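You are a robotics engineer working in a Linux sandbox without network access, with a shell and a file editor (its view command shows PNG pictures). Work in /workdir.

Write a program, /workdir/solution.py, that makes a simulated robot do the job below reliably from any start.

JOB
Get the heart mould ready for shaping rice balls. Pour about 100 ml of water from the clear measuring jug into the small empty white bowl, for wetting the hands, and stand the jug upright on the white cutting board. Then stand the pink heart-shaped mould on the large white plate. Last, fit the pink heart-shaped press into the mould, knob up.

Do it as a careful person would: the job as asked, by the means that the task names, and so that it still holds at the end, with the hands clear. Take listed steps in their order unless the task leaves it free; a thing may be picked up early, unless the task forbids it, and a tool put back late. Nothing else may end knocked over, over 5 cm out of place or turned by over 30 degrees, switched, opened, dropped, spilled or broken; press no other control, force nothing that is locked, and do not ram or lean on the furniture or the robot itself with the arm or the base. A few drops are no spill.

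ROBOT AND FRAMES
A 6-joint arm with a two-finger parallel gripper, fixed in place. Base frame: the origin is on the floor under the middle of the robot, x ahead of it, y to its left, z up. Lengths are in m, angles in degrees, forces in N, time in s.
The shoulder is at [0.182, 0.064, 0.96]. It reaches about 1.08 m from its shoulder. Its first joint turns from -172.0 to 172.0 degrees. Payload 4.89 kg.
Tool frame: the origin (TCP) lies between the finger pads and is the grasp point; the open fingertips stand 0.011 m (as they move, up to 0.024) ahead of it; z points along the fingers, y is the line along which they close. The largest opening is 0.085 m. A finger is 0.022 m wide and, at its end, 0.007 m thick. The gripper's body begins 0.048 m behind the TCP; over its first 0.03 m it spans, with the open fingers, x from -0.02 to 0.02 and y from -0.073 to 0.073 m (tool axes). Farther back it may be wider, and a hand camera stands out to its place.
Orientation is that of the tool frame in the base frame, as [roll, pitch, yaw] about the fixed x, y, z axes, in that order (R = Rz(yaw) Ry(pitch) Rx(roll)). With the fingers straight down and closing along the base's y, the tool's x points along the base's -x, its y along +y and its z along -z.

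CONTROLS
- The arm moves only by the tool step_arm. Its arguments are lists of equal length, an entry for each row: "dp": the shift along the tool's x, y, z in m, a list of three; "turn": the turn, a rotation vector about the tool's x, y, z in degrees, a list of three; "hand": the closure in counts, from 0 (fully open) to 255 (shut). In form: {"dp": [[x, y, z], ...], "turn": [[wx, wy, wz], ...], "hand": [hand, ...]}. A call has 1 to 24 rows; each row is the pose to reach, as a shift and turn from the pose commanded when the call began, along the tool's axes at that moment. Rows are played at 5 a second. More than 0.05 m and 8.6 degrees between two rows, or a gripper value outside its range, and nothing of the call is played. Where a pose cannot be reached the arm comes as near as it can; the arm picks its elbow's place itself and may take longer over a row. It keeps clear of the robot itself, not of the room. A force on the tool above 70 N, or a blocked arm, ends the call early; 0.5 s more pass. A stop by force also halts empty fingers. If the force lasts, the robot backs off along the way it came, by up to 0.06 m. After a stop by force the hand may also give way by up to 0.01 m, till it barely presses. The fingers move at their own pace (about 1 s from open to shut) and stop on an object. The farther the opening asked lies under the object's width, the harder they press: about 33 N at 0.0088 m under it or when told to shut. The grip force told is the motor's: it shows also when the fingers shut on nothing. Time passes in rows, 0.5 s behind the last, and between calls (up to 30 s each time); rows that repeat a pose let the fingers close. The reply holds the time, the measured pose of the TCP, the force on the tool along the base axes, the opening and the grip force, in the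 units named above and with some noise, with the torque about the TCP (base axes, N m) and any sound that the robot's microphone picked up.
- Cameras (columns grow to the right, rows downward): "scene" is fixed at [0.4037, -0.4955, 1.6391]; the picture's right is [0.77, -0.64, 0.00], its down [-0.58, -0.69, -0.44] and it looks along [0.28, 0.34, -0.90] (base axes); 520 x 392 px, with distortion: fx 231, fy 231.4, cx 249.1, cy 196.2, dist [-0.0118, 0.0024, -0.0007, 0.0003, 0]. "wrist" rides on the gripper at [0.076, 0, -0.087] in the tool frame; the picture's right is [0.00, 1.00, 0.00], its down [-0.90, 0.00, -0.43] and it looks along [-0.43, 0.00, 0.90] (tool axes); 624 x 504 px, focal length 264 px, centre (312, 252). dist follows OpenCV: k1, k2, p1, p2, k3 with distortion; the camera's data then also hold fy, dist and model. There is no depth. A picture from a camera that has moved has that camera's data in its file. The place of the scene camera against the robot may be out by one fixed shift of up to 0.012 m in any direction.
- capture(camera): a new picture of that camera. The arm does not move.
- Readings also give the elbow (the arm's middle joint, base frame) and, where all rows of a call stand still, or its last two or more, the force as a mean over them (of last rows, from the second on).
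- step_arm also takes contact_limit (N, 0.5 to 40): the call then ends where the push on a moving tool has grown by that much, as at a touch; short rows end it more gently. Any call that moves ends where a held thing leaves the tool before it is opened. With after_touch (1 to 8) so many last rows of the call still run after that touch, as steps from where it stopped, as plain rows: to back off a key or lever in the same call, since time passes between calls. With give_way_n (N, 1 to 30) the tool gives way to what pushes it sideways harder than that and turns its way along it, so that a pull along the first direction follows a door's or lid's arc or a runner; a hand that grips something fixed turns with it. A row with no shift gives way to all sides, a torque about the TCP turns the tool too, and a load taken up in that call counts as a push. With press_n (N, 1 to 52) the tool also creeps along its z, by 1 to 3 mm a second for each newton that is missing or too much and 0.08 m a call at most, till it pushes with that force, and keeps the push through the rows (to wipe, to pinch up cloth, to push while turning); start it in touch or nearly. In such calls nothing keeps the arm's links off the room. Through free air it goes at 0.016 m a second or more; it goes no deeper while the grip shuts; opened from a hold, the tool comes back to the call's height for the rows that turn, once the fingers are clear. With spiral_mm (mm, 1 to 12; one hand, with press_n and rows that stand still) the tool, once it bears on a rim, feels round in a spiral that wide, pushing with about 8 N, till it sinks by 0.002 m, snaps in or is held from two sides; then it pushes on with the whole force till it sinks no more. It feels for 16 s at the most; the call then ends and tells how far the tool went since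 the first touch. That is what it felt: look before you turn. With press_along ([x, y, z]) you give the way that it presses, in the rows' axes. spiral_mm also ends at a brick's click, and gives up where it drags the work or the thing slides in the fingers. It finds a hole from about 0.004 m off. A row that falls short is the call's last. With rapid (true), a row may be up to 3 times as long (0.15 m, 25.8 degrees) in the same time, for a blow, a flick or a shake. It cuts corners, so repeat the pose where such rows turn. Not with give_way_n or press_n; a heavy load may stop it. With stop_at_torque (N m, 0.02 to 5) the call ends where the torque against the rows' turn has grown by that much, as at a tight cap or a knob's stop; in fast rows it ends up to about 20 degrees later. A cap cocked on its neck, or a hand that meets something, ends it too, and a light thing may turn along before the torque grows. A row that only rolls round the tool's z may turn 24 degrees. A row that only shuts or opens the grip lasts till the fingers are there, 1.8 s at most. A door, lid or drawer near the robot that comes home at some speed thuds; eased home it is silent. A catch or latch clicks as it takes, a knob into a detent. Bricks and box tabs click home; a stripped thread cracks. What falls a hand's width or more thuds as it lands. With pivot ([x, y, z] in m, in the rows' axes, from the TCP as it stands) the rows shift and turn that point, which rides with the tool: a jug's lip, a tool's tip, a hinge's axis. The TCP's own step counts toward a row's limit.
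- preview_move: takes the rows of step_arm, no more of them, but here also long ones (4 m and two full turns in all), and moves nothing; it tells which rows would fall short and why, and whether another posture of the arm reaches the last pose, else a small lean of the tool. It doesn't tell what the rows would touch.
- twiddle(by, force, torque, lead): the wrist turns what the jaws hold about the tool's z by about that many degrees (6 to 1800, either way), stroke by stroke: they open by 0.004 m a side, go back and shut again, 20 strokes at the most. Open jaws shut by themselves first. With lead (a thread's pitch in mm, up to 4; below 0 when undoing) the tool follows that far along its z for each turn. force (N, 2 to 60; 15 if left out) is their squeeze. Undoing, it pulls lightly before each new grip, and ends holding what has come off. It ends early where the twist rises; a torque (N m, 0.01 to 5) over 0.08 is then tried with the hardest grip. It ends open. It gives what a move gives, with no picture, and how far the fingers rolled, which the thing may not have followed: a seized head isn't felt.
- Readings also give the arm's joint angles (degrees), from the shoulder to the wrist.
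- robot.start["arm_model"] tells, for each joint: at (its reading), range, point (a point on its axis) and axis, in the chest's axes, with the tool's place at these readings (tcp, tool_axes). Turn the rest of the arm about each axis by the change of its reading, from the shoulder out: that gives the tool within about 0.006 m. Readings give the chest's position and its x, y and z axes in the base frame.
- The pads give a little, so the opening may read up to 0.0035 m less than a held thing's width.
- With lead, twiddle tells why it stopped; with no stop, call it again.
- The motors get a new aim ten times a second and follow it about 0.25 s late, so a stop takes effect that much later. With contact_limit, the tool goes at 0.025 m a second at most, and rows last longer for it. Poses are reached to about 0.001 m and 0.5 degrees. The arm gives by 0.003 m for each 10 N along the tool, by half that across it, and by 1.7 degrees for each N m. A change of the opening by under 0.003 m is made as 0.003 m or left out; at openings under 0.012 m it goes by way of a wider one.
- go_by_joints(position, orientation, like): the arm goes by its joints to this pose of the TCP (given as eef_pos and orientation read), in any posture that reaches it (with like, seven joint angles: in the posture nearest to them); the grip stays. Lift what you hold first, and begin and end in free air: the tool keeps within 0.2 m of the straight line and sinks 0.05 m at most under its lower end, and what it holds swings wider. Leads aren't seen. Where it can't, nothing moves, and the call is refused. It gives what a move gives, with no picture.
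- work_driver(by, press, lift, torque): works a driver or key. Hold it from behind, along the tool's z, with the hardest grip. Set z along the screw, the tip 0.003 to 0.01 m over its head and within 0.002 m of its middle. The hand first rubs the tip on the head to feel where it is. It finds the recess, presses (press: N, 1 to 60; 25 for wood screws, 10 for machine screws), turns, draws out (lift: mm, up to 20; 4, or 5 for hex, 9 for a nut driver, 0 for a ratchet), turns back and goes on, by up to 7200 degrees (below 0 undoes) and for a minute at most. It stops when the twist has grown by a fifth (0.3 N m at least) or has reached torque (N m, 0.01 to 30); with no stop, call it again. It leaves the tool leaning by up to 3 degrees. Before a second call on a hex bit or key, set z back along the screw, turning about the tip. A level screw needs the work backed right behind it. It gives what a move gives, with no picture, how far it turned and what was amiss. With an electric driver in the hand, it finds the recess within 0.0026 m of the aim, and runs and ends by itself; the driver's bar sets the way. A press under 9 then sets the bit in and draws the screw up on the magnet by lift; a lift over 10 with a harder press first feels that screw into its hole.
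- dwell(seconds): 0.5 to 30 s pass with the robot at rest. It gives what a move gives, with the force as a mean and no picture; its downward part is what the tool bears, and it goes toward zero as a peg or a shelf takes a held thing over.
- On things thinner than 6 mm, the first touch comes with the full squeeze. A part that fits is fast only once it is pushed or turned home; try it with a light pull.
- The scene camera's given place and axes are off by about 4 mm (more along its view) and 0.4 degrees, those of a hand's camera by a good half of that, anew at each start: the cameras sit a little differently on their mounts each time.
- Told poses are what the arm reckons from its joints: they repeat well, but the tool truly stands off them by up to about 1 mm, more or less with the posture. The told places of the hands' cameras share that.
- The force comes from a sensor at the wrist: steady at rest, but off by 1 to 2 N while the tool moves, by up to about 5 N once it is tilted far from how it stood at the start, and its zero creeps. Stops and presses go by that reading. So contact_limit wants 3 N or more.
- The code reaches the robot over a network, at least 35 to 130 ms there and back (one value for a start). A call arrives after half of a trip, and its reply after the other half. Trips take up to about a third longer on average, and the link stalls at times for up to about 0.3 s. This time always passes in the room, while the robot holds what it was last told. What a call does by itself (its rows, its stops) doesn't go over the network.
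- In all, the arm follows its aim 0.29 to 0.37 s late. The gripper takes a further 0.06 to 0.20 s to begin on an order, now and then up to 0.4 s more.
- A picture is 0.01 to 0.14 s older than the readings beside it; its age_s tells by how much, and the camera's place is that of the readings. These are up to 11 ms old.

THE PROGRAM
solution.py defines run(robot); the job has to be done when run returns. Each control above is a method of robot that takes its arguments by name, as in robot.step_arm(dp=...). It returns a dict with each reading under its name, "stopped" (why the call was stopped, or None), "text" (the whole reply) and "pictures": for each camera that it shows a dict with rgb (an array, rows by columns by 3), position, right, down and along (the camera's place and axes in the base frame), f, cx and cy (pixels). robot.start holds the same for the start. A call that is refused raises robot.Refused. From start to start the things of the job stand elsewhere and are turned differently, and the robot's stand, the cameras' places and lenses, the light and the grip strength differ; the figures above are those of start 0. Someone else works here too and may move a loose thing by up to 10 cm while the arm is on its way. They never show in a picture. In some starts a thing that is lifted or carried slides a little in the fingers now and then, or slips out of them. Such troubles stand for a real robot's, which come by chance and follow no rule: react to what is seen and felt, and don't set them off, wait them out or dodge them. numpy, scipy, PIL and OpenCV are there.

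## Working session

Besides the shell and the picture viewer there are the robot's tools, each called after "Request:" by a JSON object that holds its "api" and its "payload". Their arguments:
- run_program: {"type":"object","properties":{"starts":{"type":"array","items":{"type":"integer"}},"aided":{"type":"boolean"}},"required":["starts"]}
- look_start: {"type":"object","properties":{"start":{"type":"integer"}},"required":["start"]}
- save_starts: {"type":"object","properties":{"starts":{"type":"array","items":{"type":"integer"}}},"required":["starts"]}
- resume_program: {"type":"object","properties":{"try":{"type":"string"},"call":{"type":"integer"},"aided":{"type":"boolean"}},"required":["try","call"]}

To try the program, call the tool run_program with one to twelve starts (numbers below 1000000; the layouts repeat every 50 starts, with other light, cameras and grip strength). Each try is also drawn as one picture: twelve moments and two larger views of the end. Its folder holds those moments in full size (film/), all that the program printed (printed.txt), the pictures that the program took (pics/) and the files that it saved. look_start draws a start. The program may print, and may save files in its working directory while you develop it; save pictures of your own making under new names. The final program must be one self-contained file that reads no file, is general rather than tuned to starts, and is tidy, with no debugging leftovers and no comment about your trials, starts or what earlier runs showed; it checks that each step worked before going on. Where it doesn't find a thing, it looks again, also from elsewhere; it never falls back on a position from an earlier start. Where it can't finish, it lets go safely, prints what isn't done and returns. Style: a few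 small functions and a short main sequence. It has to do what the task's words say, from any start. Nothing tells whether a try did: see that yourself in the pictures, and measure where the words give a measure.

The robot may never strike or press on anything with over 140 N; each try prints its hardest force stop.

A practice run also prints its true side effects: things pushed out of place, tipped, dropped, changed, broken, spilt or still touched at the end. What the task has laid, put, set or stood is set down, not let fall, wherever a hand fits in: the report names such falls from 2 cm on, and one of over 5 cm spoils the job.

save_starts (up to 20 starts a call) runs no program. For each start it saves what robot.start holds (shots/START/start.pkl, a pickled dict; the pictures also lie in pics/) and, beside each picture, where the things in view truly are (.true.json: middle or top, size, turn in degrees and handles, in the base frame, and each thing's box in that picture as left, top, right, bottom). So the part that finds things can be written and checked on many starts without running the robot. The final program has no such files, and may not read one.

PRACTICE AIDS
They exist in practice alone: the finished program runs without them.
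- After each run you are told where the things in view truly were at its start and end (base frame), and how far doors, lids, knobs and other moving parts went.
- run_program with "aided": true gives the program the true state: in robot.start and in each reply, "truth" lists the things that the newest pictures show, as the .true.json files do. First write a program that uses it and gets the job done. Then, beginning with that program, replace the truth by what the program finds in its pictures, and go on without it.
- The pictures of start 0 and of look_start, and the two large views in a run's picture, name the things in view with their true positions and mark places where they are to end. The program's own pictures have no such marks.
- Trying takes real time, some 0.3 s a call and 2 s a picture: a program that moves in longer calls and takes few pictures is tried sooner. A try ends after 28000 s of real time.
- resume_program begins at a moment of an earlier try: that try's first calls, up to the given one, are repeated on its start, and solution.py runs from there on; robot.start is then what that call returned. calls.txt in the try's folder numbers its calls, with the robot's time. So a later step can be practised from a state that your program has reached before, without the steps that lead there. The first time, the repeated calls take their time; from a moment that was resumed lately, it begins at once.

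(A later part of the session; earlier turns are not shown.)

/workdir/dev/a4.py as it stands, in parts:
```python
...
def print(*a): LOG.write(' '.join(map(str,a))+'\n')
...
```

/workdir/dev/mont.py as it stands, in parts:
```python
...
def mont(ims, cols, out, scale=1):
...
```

```bash
mkdir -p /workdir/src; cd /workdir; cat > src/p1.py <<'E'
import cv2
import numpy as np
from scipy.optimize import minimize
from scipy.spatial.transform import Rotation

TOP = 0.900
X, Y, Z = np.eye(3)

def turn(v):
    return Rotation.from_rotvec(np.asarray(v, float), degrees=True).as_matrix()
def rz(a):
    return turn(a * Z)
def blur(a, s):
    return cv2.GaussianBlur(a, (0, 0), s)

class View:
    def __init__(self, pic):
        self.rgb = pic['rgb'].astype(np.float32)
        self.at = np.array(pic['position'])
        self.axes = np.array([pic['right'], pic['down'], pic['along']])
        self.f, self.c = pic['f'], np.array([pic['cx'], pic['cy']]) - 0.5
        self.grey = self.rgb.mean(2)
        hand = blur(self.rgb.max(2), 1) < 0.5 * np.median(self.grey[:250])
        hand[:265] = False
        self.free = 1 - cv2.dilate(hand.astype(np.float32), np.ones((9, 9)))
        self.free[400:] = 0
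        gy, gx = np.gradient(blur(self.rgb, 1.0), axis=(0, 1))
        xx, yy, xy = ((a * b).sum(2) for a, b in ((gx, gx), (gy, gy), (gx, gy)))
        self.tensor = blur(np.dstack([xx - yy, 2 * xy, xx + yy]), 1.0)
        e = self.tensor[..., 2]
        self.edges = np.dstack([self.tensor[..., :2] / (e + 3 * np.median(e[:280]))[..., None] * self.free[..., None], self.free]).astype(np.float32)
    def pixel(self, p):
        d = (p - self.at) @ self.axes.T
        return self.c + self.f * d[..., :2] / np.maximum(d[..., 2:], 1e-3)
    def point(self, uv, z):
        uv = (np.asarray(uv) - self.c) / self.f
        ray = uv @ self.axes[:2] + self.axes[2]
        return self.at + ray * (z - self.at[2]) / ray[..., 2:]
    def sample(self, image, uv):
        m = uv.reshape(-1, uv.shape[-2], 2).astype(np.float32)
        out = np.concatenate([cv2.remap(image, m[i:i+30000], None, cv2.INTER_LINEAR) for i in range(0,len(m),30000)])
        return out.reshape(uv.shape[:-1] + image.shape[2:])
    def along(self, curve):
        """sum of edge agreement, and seen share, of curves [..., n, 3] (open polylines)"""
        uv = self.pixel(curve)
        t = np.diff(uv, axis=-2); t = t[..., 0] + 1j * t[..., 1]
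        n = -(t / (abs(t) + 1e-9)) ** 2
        e = self.sample(self.edges, (uv[..., 1:, :] + uv[..., :-1, :]) / 2)
        return (e[..., 0] * n.real + e[..., 1] * n.imag).mean(-1), e[..., 2].mean(-1)

def circle(r, z, n=48):
    a = np.linspace(0, 2 * np.pi, n + 1)
    return np.c_[r * np.cos(a), r * np.sin(a), z + 0 * a]
E
cat > dev/ds.py <<'E'
import glob,pickle,re,numpy as np
np.set_printoptions(precision=4,suppress=True,linewidth=200)
def load(f): return pickle.load(open(f,'rb'))
RUNS=sorted(glob.glob('/workdir/runs/008_*')+glob.glob('/workdir/runs/009_*'),key=lambda r:int(r.split('start')[1]))
def pics(run,tag): return [load(f) for f in sorted(glob.glob(f'{run}/d_*_{tag}.pkl'))]
def tr(d,n):
    t=d['all'][n]; return np.array(t.get('centre',t.get('top'))),t.get('yaw'),t
def jugax(d):
    c,y,t=tr(d,'measuring jug'); u=np.array([np.cos(np.radians(y)),np.sin(np.radians(y)),0]); a=c-0.0125*u; a[2]=0.9; return a,y
def name(r): return r.split('/')[-1]
E
python3 - <<'E'
import sys,time; sys.path[:0]=['src','dev']
from p1 import *; from ds import *; from mont import mont
ims=[]
for r in [RUNS[i] for i in (2,8,10)]:
    P=pics(r,'survey'); V=[View(p) for p in P]
    g=np.stack(np.meshgrid(np.arange(0.3,0.95,0.004),np.arange(-0.6,0.7,0.004),[0],indexing='ij'),-1)[:,:,0].astype(np.float32)
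    for rad,z in [(0.058,0.961),(0.099,0.92),(0.051,0.956),(0.0575,1.045)]:
        t=time.time(); S=[v.along(g[:,:,None]+circle(rad,z,24)) for v in V]
        s=sum(a for a,b in S)/(sum(b for a,b in S)+0.3)
        i=np.unravel_index(s.argmax(),s.shape); print(name(r),rad,g[i],s.max(),time.time()-t)
        ims.append(np.clip(s*255,0,255).astype(np.uint8))
    print(tr(P[-1],'small rice bowl')[0],tr(P[-1],'serving plate')[0],jugax(P[-1]))
mont(ims,4,'view/a.png',1.4)
E
```

```text
009_start4 0.058 [ 0.484 -0.056  0.   ] 0.845559822512846 0.39533472061157227
009_start4 0.099 [ 0.728 -0.364  0.   ] 0.8363181913273504 0.3004598617553711
009_start4 0.051 [ 0.928 -0.084  0.   ] 0.5749204103678373 0.305220365524292
009_start4 0.0575 [ 0.468 -0.256  0.   ] 0.5212310183500987 0.3057394027709961
[ 0.483 -0.054  0.93 ] [ 0.725 -0.359  0.906] (array([ 0.4653, -0.2576,  0.9   ]), -138.0)
009_start10 0.058 [0.48  0.064 0.   ] 0.7444835758107688 0.29805564880371094
009_start10 0.099 [ 0.72  -0.332  0.   ] 0.7779578884444893 0.2825915813446045
009_start10 0.051 [ 0.924 -0.04   0.   ] 0.4774674256799959 0.28600192070007324
009_start10 0.0575 [ 0.46 -0.34  0.  ] 0.4643435201097968 0.2767958641052246
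[0.478 0.065 0.93 ] [ 0.719 -0.326  0.907] (array([ 0.4632, -0.3328,  0.9   ]), 45.0)
009_start13 0.058 [0.52 0.   0.  ] 0.8181229996030777 0.28155994415283203
009_start13 0.099 [ 0.76  -0.296  0.   ] 0.8865258510124858 0.2755119800567627
009_start13 0.051 [ 0.948 -0.068  0.   ] 0.5769724494443528 0.27547454833984375
009_start13 0.0575 [ 0.86  -0.064  0.   ] 0.4501699495860753 0.2793097496032715
[ 0.52  -0.003  0.93 ] [ 0.762 -0.303  0.906] (array([ 0.4846, -0.2165,  0.9   ]), -7.0)
```

View /workdir/view/a.png

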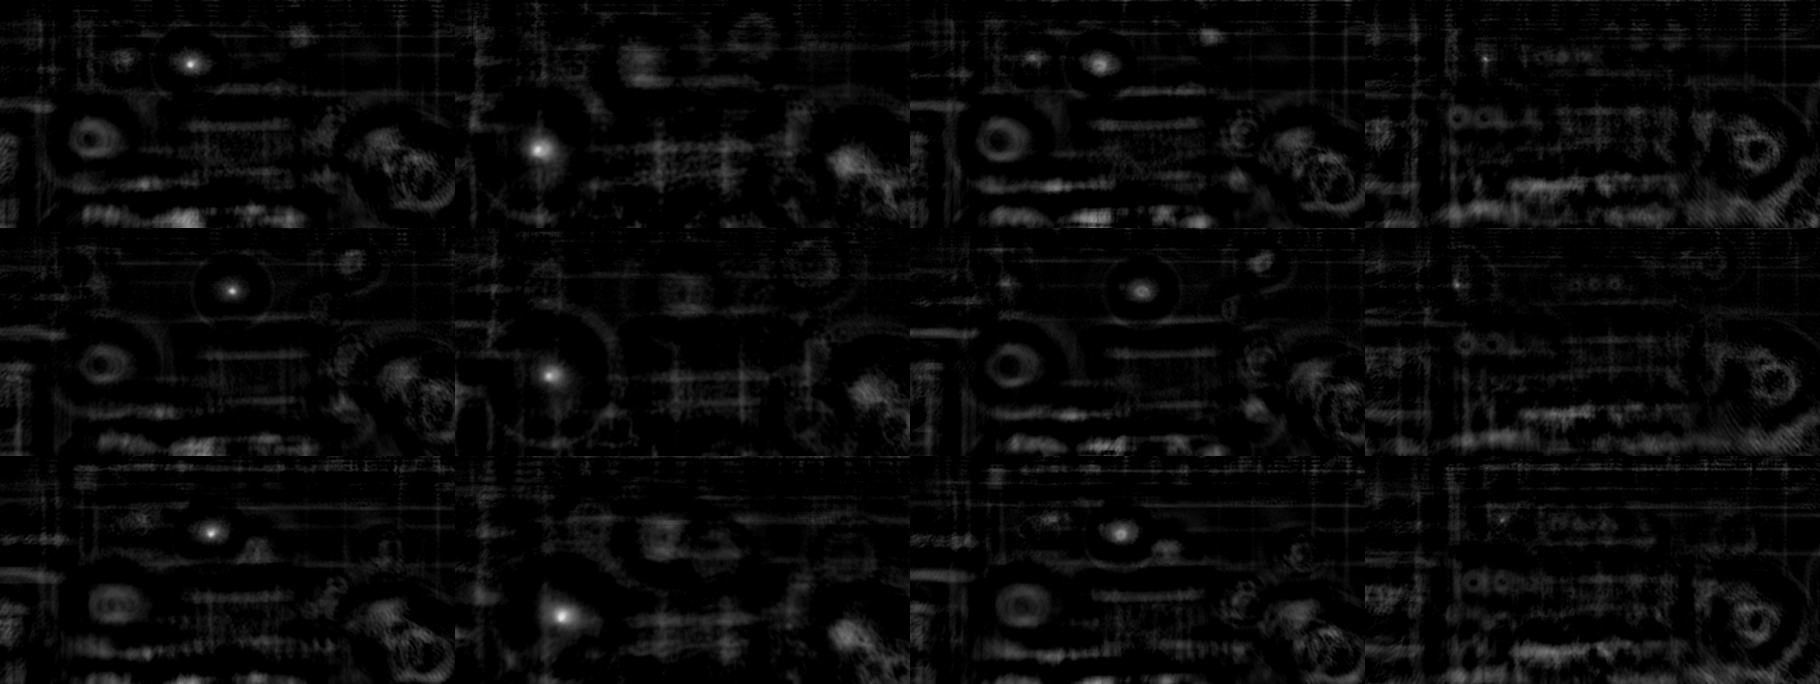

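```bash
cd /workdir; python3 - <<'E'
import sys,time; sys.path[:0]=['src','dev']
from p1 import *; from ds import *; from mont import mont
ims=[]
for r in RUNS[:12]+['/workdir/runs/007_start1',RUNS[12],RUNS[13]]:
    p=pics(r,'survey')[-1]; v=View(p); L=np.log(v.rgb+10)
    t=blur((L[...,1]+L[...,2])/2-L[...,0],1.0); t-=np.median(t[40:200,200:600])
    ims.append(np.clip(128+t[:300]*1200,0,255).astype(np.uint8))
mont(ims,3,'view/a.png',1)
E
```

```text
(no output)
```

View /workdir/view/a.png

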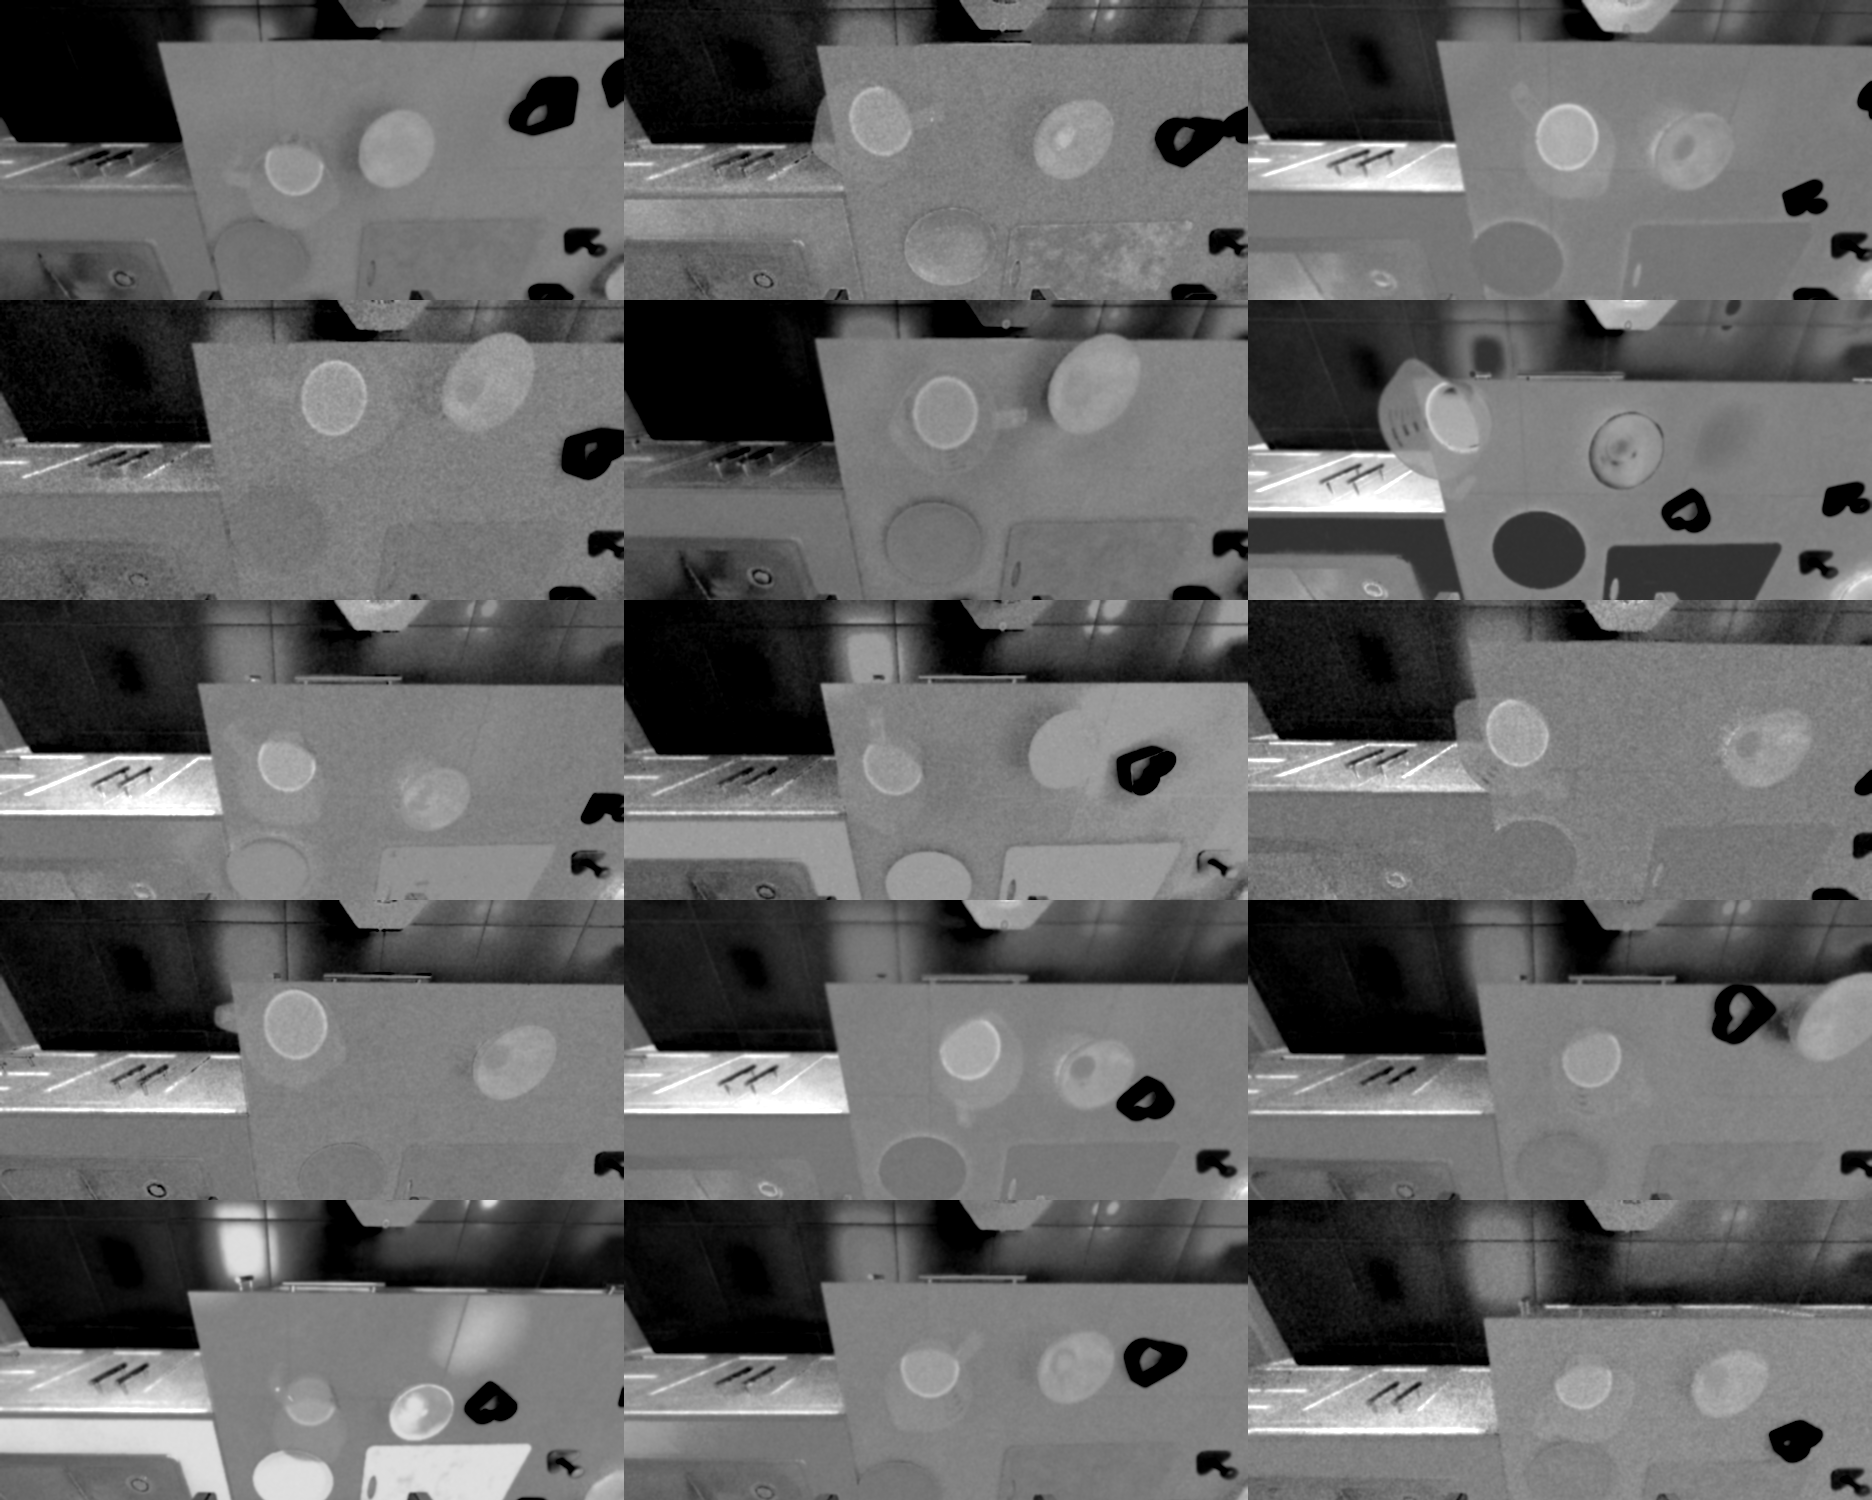

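```bash
cd /workdir; cat > /tmp/t.py <<'E'
import sys,time; sys.path[:0]=['src','dev']
from p1 import *; from ds import *; from mont import mont
import itertools
def climb(score,x,step,rounds=5,reach=2):
    x=np.array(x,float); step=np.array(step,float)
    g=np.array(list(itertools.product(range(-reach,reach+1),repeat=len(x))))
    for k in range(rounds):
        c=x+g*step; s=score(c); x=c[s.argmax()]; step=step/2
    return x,s.max()
def place(P,c):
    a=np.radians(c[:,2:3]); co,si=np.cos(a),np.sin(a)
    return np.stack([c[:,:1]+co*P[:,0]-si*P[:,1],c[:,1:2]+si*P[:,0]+co*P[:,1],P[:,2]+0*a],-1)
out=[]
for tag,z in (('jug1',1.045),('jug1',1.035),('jug2',1.045),('jug2',1.035)):
  acc=[];acc2=[]
  for r in RUNS:
    p=pics(r,tag)[0]; v=View(p); a,y=jugax(p)
    rim=circle(0.0575,1.045,72); rim=np.r_[rim[48:],rim[1:25]]
    x,s=climb(lambda c:v.along(place(rim,np.c_[c,y+0*c[:,0]]))[0],a[:2],[0.002,0.002])
    if z==1.045: print(tag,name(r),(x-a[:2])*1e3,round(s,2))
    g=np.stack(np.meshgrid(np.arange(-0.09,0.12,0.00025),np.arange(-0.08,0.08,0.00025),[z]),-1)[:,:,0]@rz(y).T+[*x,0]
    L=np.log(v.grey+5); h=np.clip(L-blur(L,4),-0.04,0.04)
    acc.append(v.sample(h,v.pixel(g)))
  m=np.mean(acc,0); im=cv2.cvtColor(np.clip(128+m*6000,0,255).astype(np.uint8),cv2.COLOR_GRAY2BGR)
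  for i in range(0,840,40):
    for j in range(0,640,40): cv2.circle(im,(i,j),2 if (i==360 or j==320) else 1,(0,0,255),-1)
  out.append(im)
mont(out,2,'view/a.png')
E
python3 /tmp/t.py
```

```text
jug1 008_start2 [-0.125  3.875] 0.85
jug1 008_start3 [ 3.625 -0.875] 0.62
jug1 009_start4 [1.    0.125] 0.94
jug1 008_start5 [0.375 2.125] 0.46
jug1 009_start6 [-1.75  0.  ] 0.76
jug1 008_start7 [-3.875 -2.125] 0.68
jug1 009_start8 [2.75  1.625] 0.82
jug1 009_start9 [ 3.25  -2.375] 0.74
jug1 009_start10 [-0.125 -2.375] 0.53
jug1 009_start11 [1.    2.375] 0.68
jug1 009_start13 [-0.75  5.5 ] 0.77
jug1 009_start14 [ 0.    -3.125] 0.79
jug1 009_start18 [ 0.25 -0.5 ] 0.88
jug1 009_start24 [-1.125  2.75 ] 0.59
jug1 009_start55 [-1.125  3.25 ] 0.8
jug1 009_start57 [-1.5 -0.5] 0.52
jug2 008_start2 [-2.625  2.75 ] 0.6
jug2 008_start3 [3.625 1.5  ] 0.48
jug2 009_start4 [-0.25  2.  ] 0.53
jug2 008_start5 [-0.375  0.625] 0.45
jug2 009_start6 [1.375 0.75 ] 0.54
jug2 008_start7 [-0.75  -2.375] 0.62
jug2 009_start8 [0.125 0.875] 0.52
jug2 009_start9 [ 0.25 -0.75] 0.46
jug2 009_start10 [0.125 1.25 ] 0.45
jug2 009_start11 [0.125 1.125] 0.52
jug2 009_start13 [-3.5    2.375] 0.56
jug2 009_start14 [3.    0.125] 0.48
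jug2 009_start18 [1.   0.75] 0.48
jug2 009_start24 [-2.375  0.   ] 0.54
jug2 009_start55 [-2.125  0.875] 0.54
jug2 009_start57 [-1.5    0.625] 0.5
```

View /workdir/view/a.png

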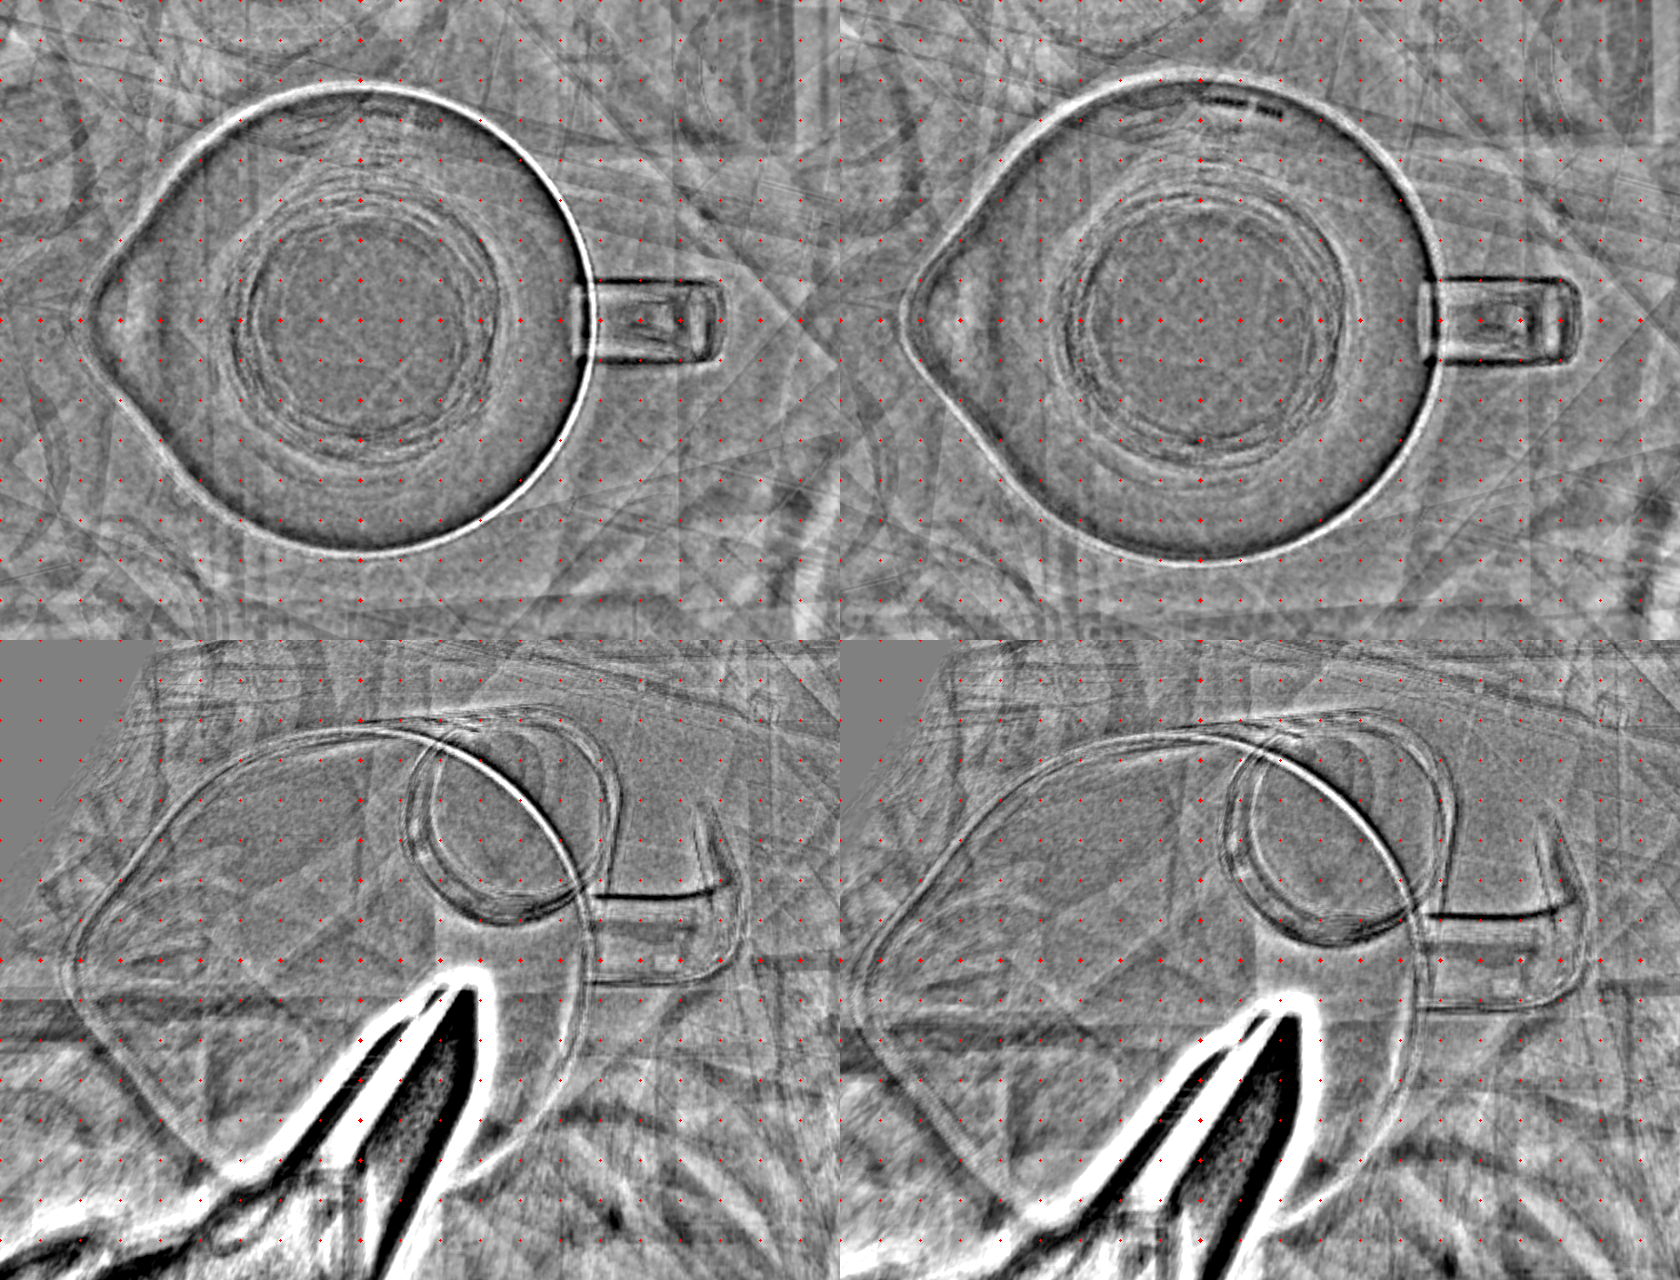

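```bash
cd /workdir; cat >> src/p1.py <<'E'

import itertools
def climb(score,x,step,rounds=5,reach=2):
    x=np.array(x,float); step=np.array(step,float)
    g=np.array(list(itertools.product(range(-reach,reach+1),repeat=len(x))))
    for k in range(rounds):
        c=x+g*step; s=score(c); x=c[s.argmax()]; step=step/2
    return x,s.max()
def place(P,c):
    a=np.radians(c[:,2:3]); co,si=np.cos(a),np.sin(a)
    return np.stack([c[:,:1]+co*P[:,0]-si*P[:,1],c[:,1:2]+si*P[:,0]+co*P[:,1],P[:,2]+0*a],-1)
E
python3 - <<'E'
import sys,time; sys.path[:0]=['src','dev']
from p1 import *; from ds import *; from mont import mont
ims=[]
for r in [RUNS[2],RUNS[10],RUNS[7]]:
    p=pics(r,'survey')[1]; v=View(p); S=4
    im=cv2.resize(p['rgb'][270:450,100:530,::-1],None,fx=S,fy=S,interpolation=cv2.INTER_CUBIC); im=(255*(im/255.)**0.7).astype(np.uint8)
    for s in(-1,1):
      for x in(-0.011,0.011):
        for y in(0.04265,0.04965):
          for z in(0.011,-0.0265):
            uv=(v.pixel(p['tcp']+p['R']@[x,s*y,z])+0.5-[100,270])*S
            cv2.circle(im,tuple(uv.astype(int)),3,(0,0,255),-1)
    ims.append(im[:600])
mont(ims,1,'view/a.png')
E
```

```text
(no output)
```

View /workdir/view/a.png

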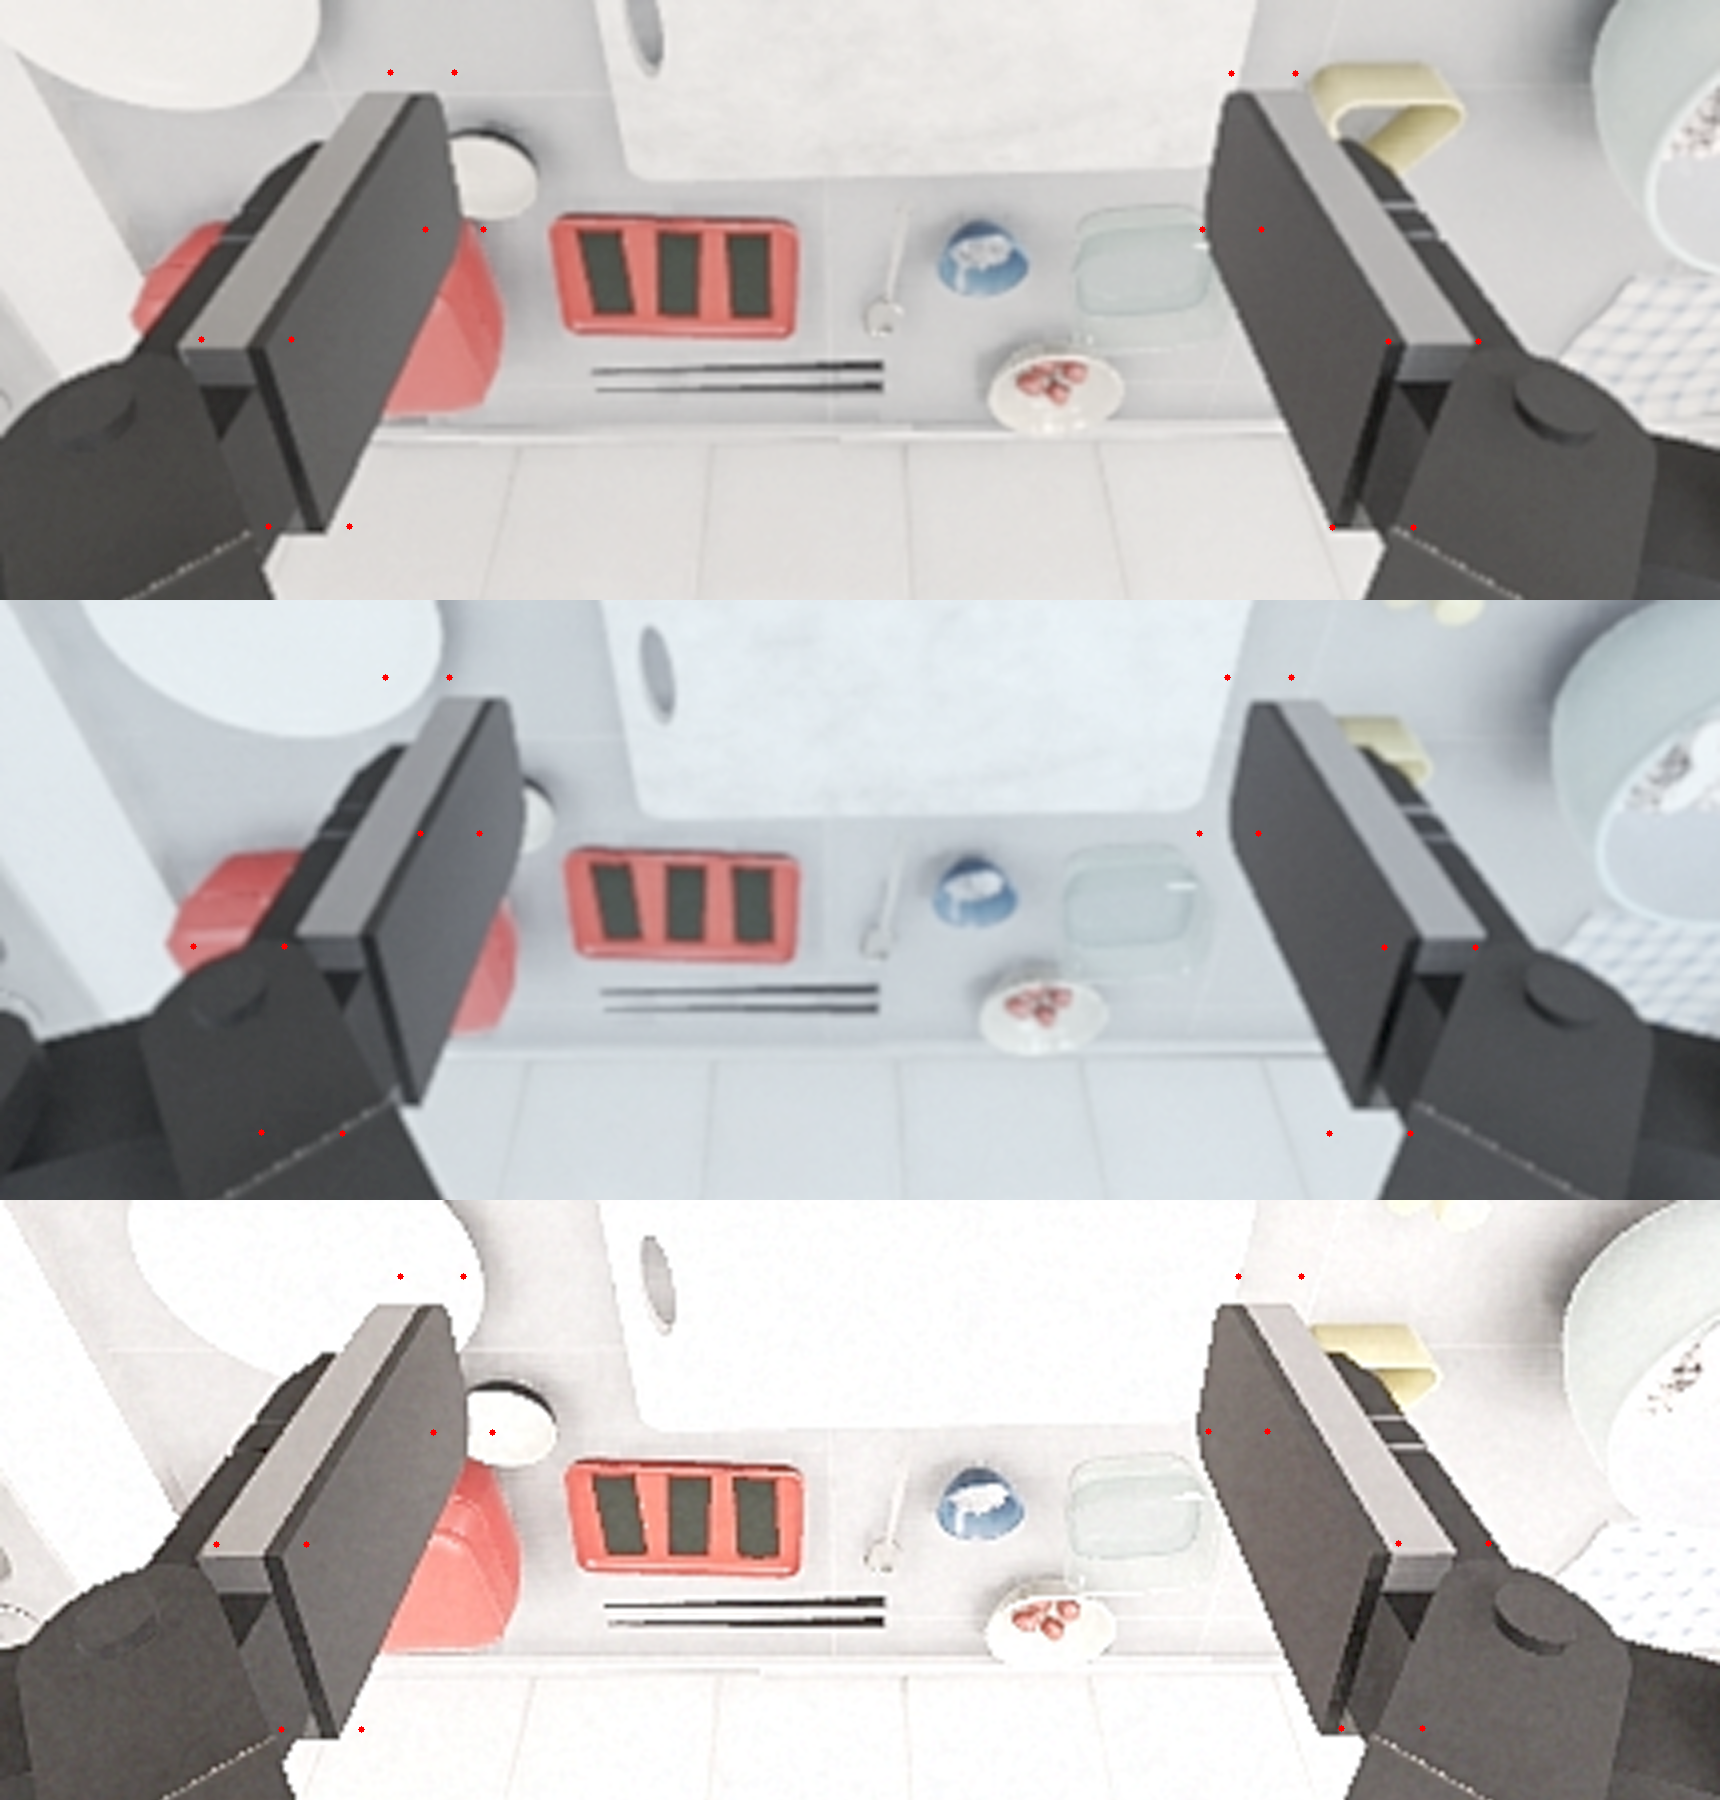

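```bash
cd /workdir; cat > /tmp/t.py <<'E'
import sys,time; sys.path[:0]=['src','dev']
from p1 import *; from ds import *; from mont import mont
def pad(gap,z1=0.0085,z0=-0.0285,t=0.0075,e=0.0013,w=0.011,dg=0):
    g=gap/2+dg; P=[];N=[]
    # from, to, direction toward the brighter side
    for a,b,n in [((w,g,z1),(w,g+t,z1),Z),((w,g,z1),(-w,g,z1),Z),((-w,g,z1),(-w,g,z0),-X),((w,g+e,z1),(w,g+e,z0),Y),((w,g+t,-0.005),(w,g+t,z0),-Y),((w,g+e,z0),(w,g+t,z0),Z)]:
        for s in(1,-1):
            P.append(np.linspace(a,b,12)[1:-1]*[1,s,1]); N.append(np.tile(n*[1,s,1],(10,1)))
    T=np.concatenate([np.tile(p[1]-p[0],(10,1)) for p in P])
    return np.concatenate(P),T,np.concatenate(N)
def rise(v,img,P,T,N,d):
    uv=v.pixel(P); t=v.pixel(P+T*0.01)-uv; n=t[...,::-1]*[1,-1]; n/=np.linalg.norm(n,axis=-1,keepdims=True)
    n*=np.sign(((v.pixel(P+N*1e-4)-uv)*n).sum(-1,keepdims=True))
    return v.sample(img,uv+d*n)-v.sample(img,uv-d*n)
def calib(p,v,**kw):
    P,T,N=pad(p['gap'],**kw); R=p['R']; P=P@R.T+p['tcp']; T=T@R.T; N=N@R.T
    L=np.log(v.grey+10); x=np.zeros(3)
    for sg,d,st,ro,re in[(2,2,0.001,1,9),(0.8,0.8,0.0004,4,2)]:
        im=blur(L,sg)
        x,s=climb(lambda c:np.tanh(2*rise(v,im,P-(c@R.T)[:,None],T,N,d)).mean(-1),x,[st]*3,ro,re)
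    return x,s
if __name__=='__main__':
  D=[]
  for r in RUNS:
    P=pics(r,'survey'); o=[]
    for p in P:
        v=View(p); t=time.time(); x,s=calib(p,v); o+= [*(x*1e3),s]
    print(name(r),np.round(o,2),(p['R'].T@(v.at-p['tcp'])*1e3).round(1),(P[0]['R'].T@(P[0]['position']-P[0]['tcp'])*1e3).round(1),p['gap'],round(time.time()-t,2)); D.append((p,v,x))
  base=dict(z1=0.0085,z0=-0.0285,t=0.0075,e=0.0013,w=0.011,dg=0)
  for p,v,x in D[::2]:
    im=blur(np.log(v.grey+10),0.8); R=p['R']
    def f(q):
        P,T,N=pad(p['gap'],0.0085,*q[3:7]*1e-3)
        return -np.tanh(2*rise(v,im,(P-q[:3]*1e-3)@R.T+p['tcp'],T@R.T,N@R.T,0.8)).mean()
    q0=np.r_[x*1e3,-28.5,7.5,1.3,11]
    o=minimize(f,q0,method='Nelder-Mead',options=dict(initial_simplex=np.r_[[q0],q0+0.3*np.eye(7)],xatol=0.01,fatol=1e-5)); print(o.x.round(2),o.fun)
E
cp /tmp/t.py dev/cal.py; python3 /tmp/t.py
```

```text
008_start2 [-0.9  -2.   -3.75  0.55 -0.75 -2.35 -3.4   0.54 -1.1  -2.35 -1.15  0.47] [ 76.6   0.6 -86.5] [ 76.3  -0.  -86.8] 0.0852 0.15
008_start3 [ 1.55 -2.2  -7.5   0.58  1.65 -2.15 -7.1   0.55  1.2  -2.1  -6.85  0.57] [ 75.8   0.3 -87.3] [ 75.4   0.5 -86.6] 0.0853 0.15
009_start4 [-0.4   1.1  -0.9   0.56 -0.85  1.   -0.6   0.53 -0.4   0.9  -0.7   0.54] [ 75.    0.8 -86.7] [ 74.9   0.2 -86.5] 0.0853 0.14
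008_start5 [ 0.4  -0.05 -1.5   0.54  0.55 -0.25 -1.15  0.55  0.3  -0.35 -1.75  0.56] [ 75.1  -0.2 -86.5] [ 75.   -0.6 -86.7] 0.0853 0.17
009_start6 [-0.2   0.15 -0.15  0.51  0.15  0.2  -0.7   0.5  -0.25  0.25 -0.3   0.5 ] [ 75.4   0.6 -86.9] [ 75.5   0.6 -87. ] 0.0851 0.15
008_start7 [-2.05  1.85 -0.55  0.56 -2.05  2.   -0.4   0.54 -2.05  1.75 -0.4   0.56] [ 76.2  -0.6 -86.9] [ 76.2  -0.9 -86.7] 0.0853 0.14
009_start8 [ 1.1   0.05 -4.    0.54  1.05 -0.05 -3.75  0.52  0.7  -0.25 -3.9   0.54] [ 76.1   0.9 -86.8] [ 75.7   0.5 -86.7] 0.0852 0.14
009_start9 [ 1.15  2.   -1.75  0.53  1.2   1.95  1.25  0.42  1.2   1.85 -1.6   0.53] [ 75.8  -0.1 -87.2] [ 76.   -0.6 -87. ] 0.0851 0.14
009_start10 [0.45 2.75 2.3  0.51 0.05 2.9  2.3  0.49 0.05 3.05 2.3  0.5 ] [ 75.3  -1.1 -86.7] [ 74.9  -0.8 -86.7] 0.0851 0.14
009_start11 [ 0.9  -0.55 -1.6   0.52  0.6  -0.8  -1.1   0.53  0.55 -0.4  -1.45  0.51] [ 76.6  -0.5 -87. ] [ 76.4  -0.4 -86.7] 0.0852 0.14
009_start13 [ 3.55 -4.4  -6.1   0.54  3.65 -4.6  -6.25  0.51  3.85 -4.   -5.9   0.54] [ 75.3   0.8 -86.8] [ 75.7   0.8 -86.6] 0.0851 0.14
009_start14 [ 1.55  2.05 -3.35  0.54  1.5   1.75 -3.25  0.54  1.35  1.9  -3.4   0.52] [ 75.1   0.7 -86.6] [ 75.    0.6 -86.6] 0.0852 0.14
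009_start18 [-1.4   0.1  -0.5   0.55 -1.2   0.5  -0.25  0.52 -1.4   0.05 -0.25  0.55] [ 76.4   0.4 -87. ] [ 76.4   0.  -86.8] 0.0853 0.14
009_start24 [-0.05 -0.65 -3.25  0.55  0.1  -0.55 -3.45  0.55  0.2  -0.2  -3.45  0.56] [ 76.2  -0.8 -86.8] [ 76.4  -0.4 -87. ] 0.0851 0.15
009_start55 [-0.45 -0.5  -6.2   0.56 -0.6  -1.05 -6.    0.52 -0.7  -0.7  -6.2   0.57] [ 75.6  -0.5 -86.5] [ 75.2  -0.9 -86.6] 0.0853 0.14
009_start57 [ 0.95  0.6  -0.95  0.56  1.25  0.3  -1.3   0.54  1.25  0.6   1.8   0.49] [ 76.1  -0.4 -86.8] [ 76.3  -0.6 -86.9] 0.0852 0.14
[ -0.54  -2.35  -3.83 -26.33   8.41   2.94   9.75] -0.745471179485321
[ -0.76   0.93  -0.22 -27.85   7.1    1.64  10.49] -0.6308887004852295
[ -0.06   0.22   0.12 -26.54   8.21   2.59   9.63] -0.6727120876312256
[  0.32  -0.28  -3.5  -28.17   6.93   1.83  10.72] -0.7135419249534607
[ -0.2    3.     2.55 -28.11   6.97   1.89  10.65] -0.6505966186523438
[  4.17  -4.07  -5.83 -26.67   8.31   2.7    9.56] -0.7098657488822937
[ -1.57  -0.01   0.02 -27.61   7.3    1.94  10.39] -0.6547084450721741
[ -1.05  -0.71  -6.06 -28.34   6.93   1.85  10.67] -0.7169076204299927
```

```bash
cd /workdir; cat > dev/cal.py <<'E'
import sys,time; sys.path[:0]=['src','dev']
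from p1 import *; from ds import *; from mont import mont
def pad(z0=-28.2,t=7.,e=1.85,wb=10.4,ws=11,z1s=8.5,g=42.6,z1=8.5,w=11):
    P=[];N=[]
    for a,b,n in [((w,g+e,z1),(w,g+t,z1),Z),((ws,g,z1s),(-wb,g,z1s),Z),((-wb,g,z1),(-wb,g,z0),-X),((w,g+e,z1),(w,g+e,z0),Y),((w,g+t,-5),(w,g+t,z0),-Y),((w,g+e,z0),(w,g+t,z0),Z)]:
        for s in(1,-1):
            P.append(np.linspace(a,b,12)[1:-1]*[1,s,1]*1e-3); N.append(np.tile(n*[1,s,1],(10,1)))
    T=np.concatenate([np.tile(p[1]-p[0],(10,1)) for p in P])
    return np.concatenate(P),T,np.concatenate(N)
def rise(v,img,P,T,N,d):
    uv=v.pixel(P); t=v.pixel(P+T*0.01)-uv; n=t[...,::-1]*[1,-1]; n/=np.linalg.norm(n,axis=-1,keepdims=True)
    n*=np.sign(((v.pixel(P+N*1e-4)-uv)*n).sum(-1,keepdims=True))
    return v.sample(img,uv+d*n)-v.sample(img,uv-d*n)
def toolview(p,s):
    d=load(f'/workdir/shots/{s%50}/start.pkl') if 0 else s
    R=Rotation.from_euler('xyz',d['orientation'],degrees=True).as_matrix(); w=d['pictures']['wrist']
    return View(dict(p,position=R.T@(w['position']-np.array(d['eef_pos'])),right=R.T@w['right'],down=R.T@w['down'],along=R.T@w['along']))
def calib(v,q):
    P,T,N=pad(*q); L=np.log(v.grey+10); x=np.zeros(3)
    for sg,d,st,ro,re in[(1.5,1.5,0.001,1,10),(0.8,0.8,0.0005,4,2)]:
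        im=blur(L,sg)
        x,s=climb(lambda c:np.tanh(2*rise(v,im,P-c[:,None],T,N,d)).mean(-1),x,[st]*3,ro,re)
    return x,s,im
if __name__=='__main__':
  S=[load(f'shots/{s}/start.pkl') for s in range(30)]; V=[toolview(d['pictures']['wrist'],d) for d in S]
  q=np.array([-28.2,7,1.85,10.4,11,8.5])
  for it in range(4):
    C=[calib(v,q) for v in V]
    def f(q):
        P,T,N=pad(*q); return -np.mean([np.tanh(2*rise(v,im,P-x,T,N,0.8)).mean() for v,(x,s,im) in zip(V,C)])
    o=minimize(f,q,method='Nelder-Mead',options=dict(initial_simplex=np.r_[[q],q+0.3*np.eye(6)],xatol=0.01,fatol=1e-5)); q=o.x; print(q,o.fun)
  A=np.array([np.r_[x*1e3,s] for x,s,im in C]); print(A.round(2)); print(A.mean(0),A.std(0))
  ims=[]
  for k in(4,13):
    v=V[k]; im=cv2.resize(v.rgb[270:420,100:530,::-1].astype(np.uint8),None,fx=4,fy=4,interpolation=cv2.INTER_CUBIC)
    for uv in (v.pixel(pad(*q)[0]-C[k][0])+0.5-[100,270])*4: cv2.circle(im,tuple(uv.astype(int)),2,(0,0,255),-1)
    ims.append(im)
  mont(ims,1,'view/a.png')
E
python3 dev/cal.py
```

```text
[-28.2      7.0473   1.7203  10.1389   9.683    8.4751] -0.632976233959198
[-28.2      7.0473   1.7203  10.1389   9.683    8.4751] -0.633166491985321
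[-28.2      7.0473   1.7203  10.1389   9.683    8.4751] -0.633166491985321
[-28.2      7.0473   1.7203  10.1389   9.683    8.4751] -0.633166491985321
[[ 1.19  1.81 -1.81  0.63]
 [ 0.19  0.56 -2.12  0.65]
 [-0.69 -1.75 -3.62  0.65]
 [ 1.38 -2.25 -7.25  0.65]
 [-0.25  1.   -0.38  0.6 ]
 [ 0.25 -0.19 -1.25  0.68]
 [ 0.31  0.06 -0.12  0.55]
 [-2.19  2.   -0.06  0.62]
 [ 0.75  0.06 -3.81  0.7 ]
 [ 1.    1.94 -1.56  0.64]
 [ 0.56  2.75  2.75  0.68]
 [ 0.88 -0.81 -1.38  0.64]
 [ 5.12 -1.31 -6.94  0.62]
 [ 3.56 -4.19 -5.88  0.6 ]
 [ 1.63  2.06 -2.94  0.62]
 [ 2.81  2.25 -1.75  0.67]
 [ 0.12  1.   -6.06  0.63]
 [ 1.31 -1.06 -4.38  0.62]
 [-1.44 -0.12 -0.12  0.63]
 [-0.19  0.19 -4.81  0.62]
 [ 0.   -1.25 -3.75  0.71]
 [-0.69 -1.88 -4.06  0.62]
 [ 5.38  0.5  -3.44  0.65]
 [-0.12  0.19  0.94  0.59]
 [ 0.31 -0.56 -3.25  0.69]
 [-2.19  2.31 -4.31  0.62]
 [-1.25  0.12  2.56  0.59]
 [-0.94  0.12  2.06  0.57]
 [ 0.31 -1.56 -1.81  0.59]
 [ 0.5  -0.25 -2.81  0.67]]
[ 0.5875  0.0583 -2.3792  0.6332] [1.7465 1.5595 2.58   0.037 ]
```

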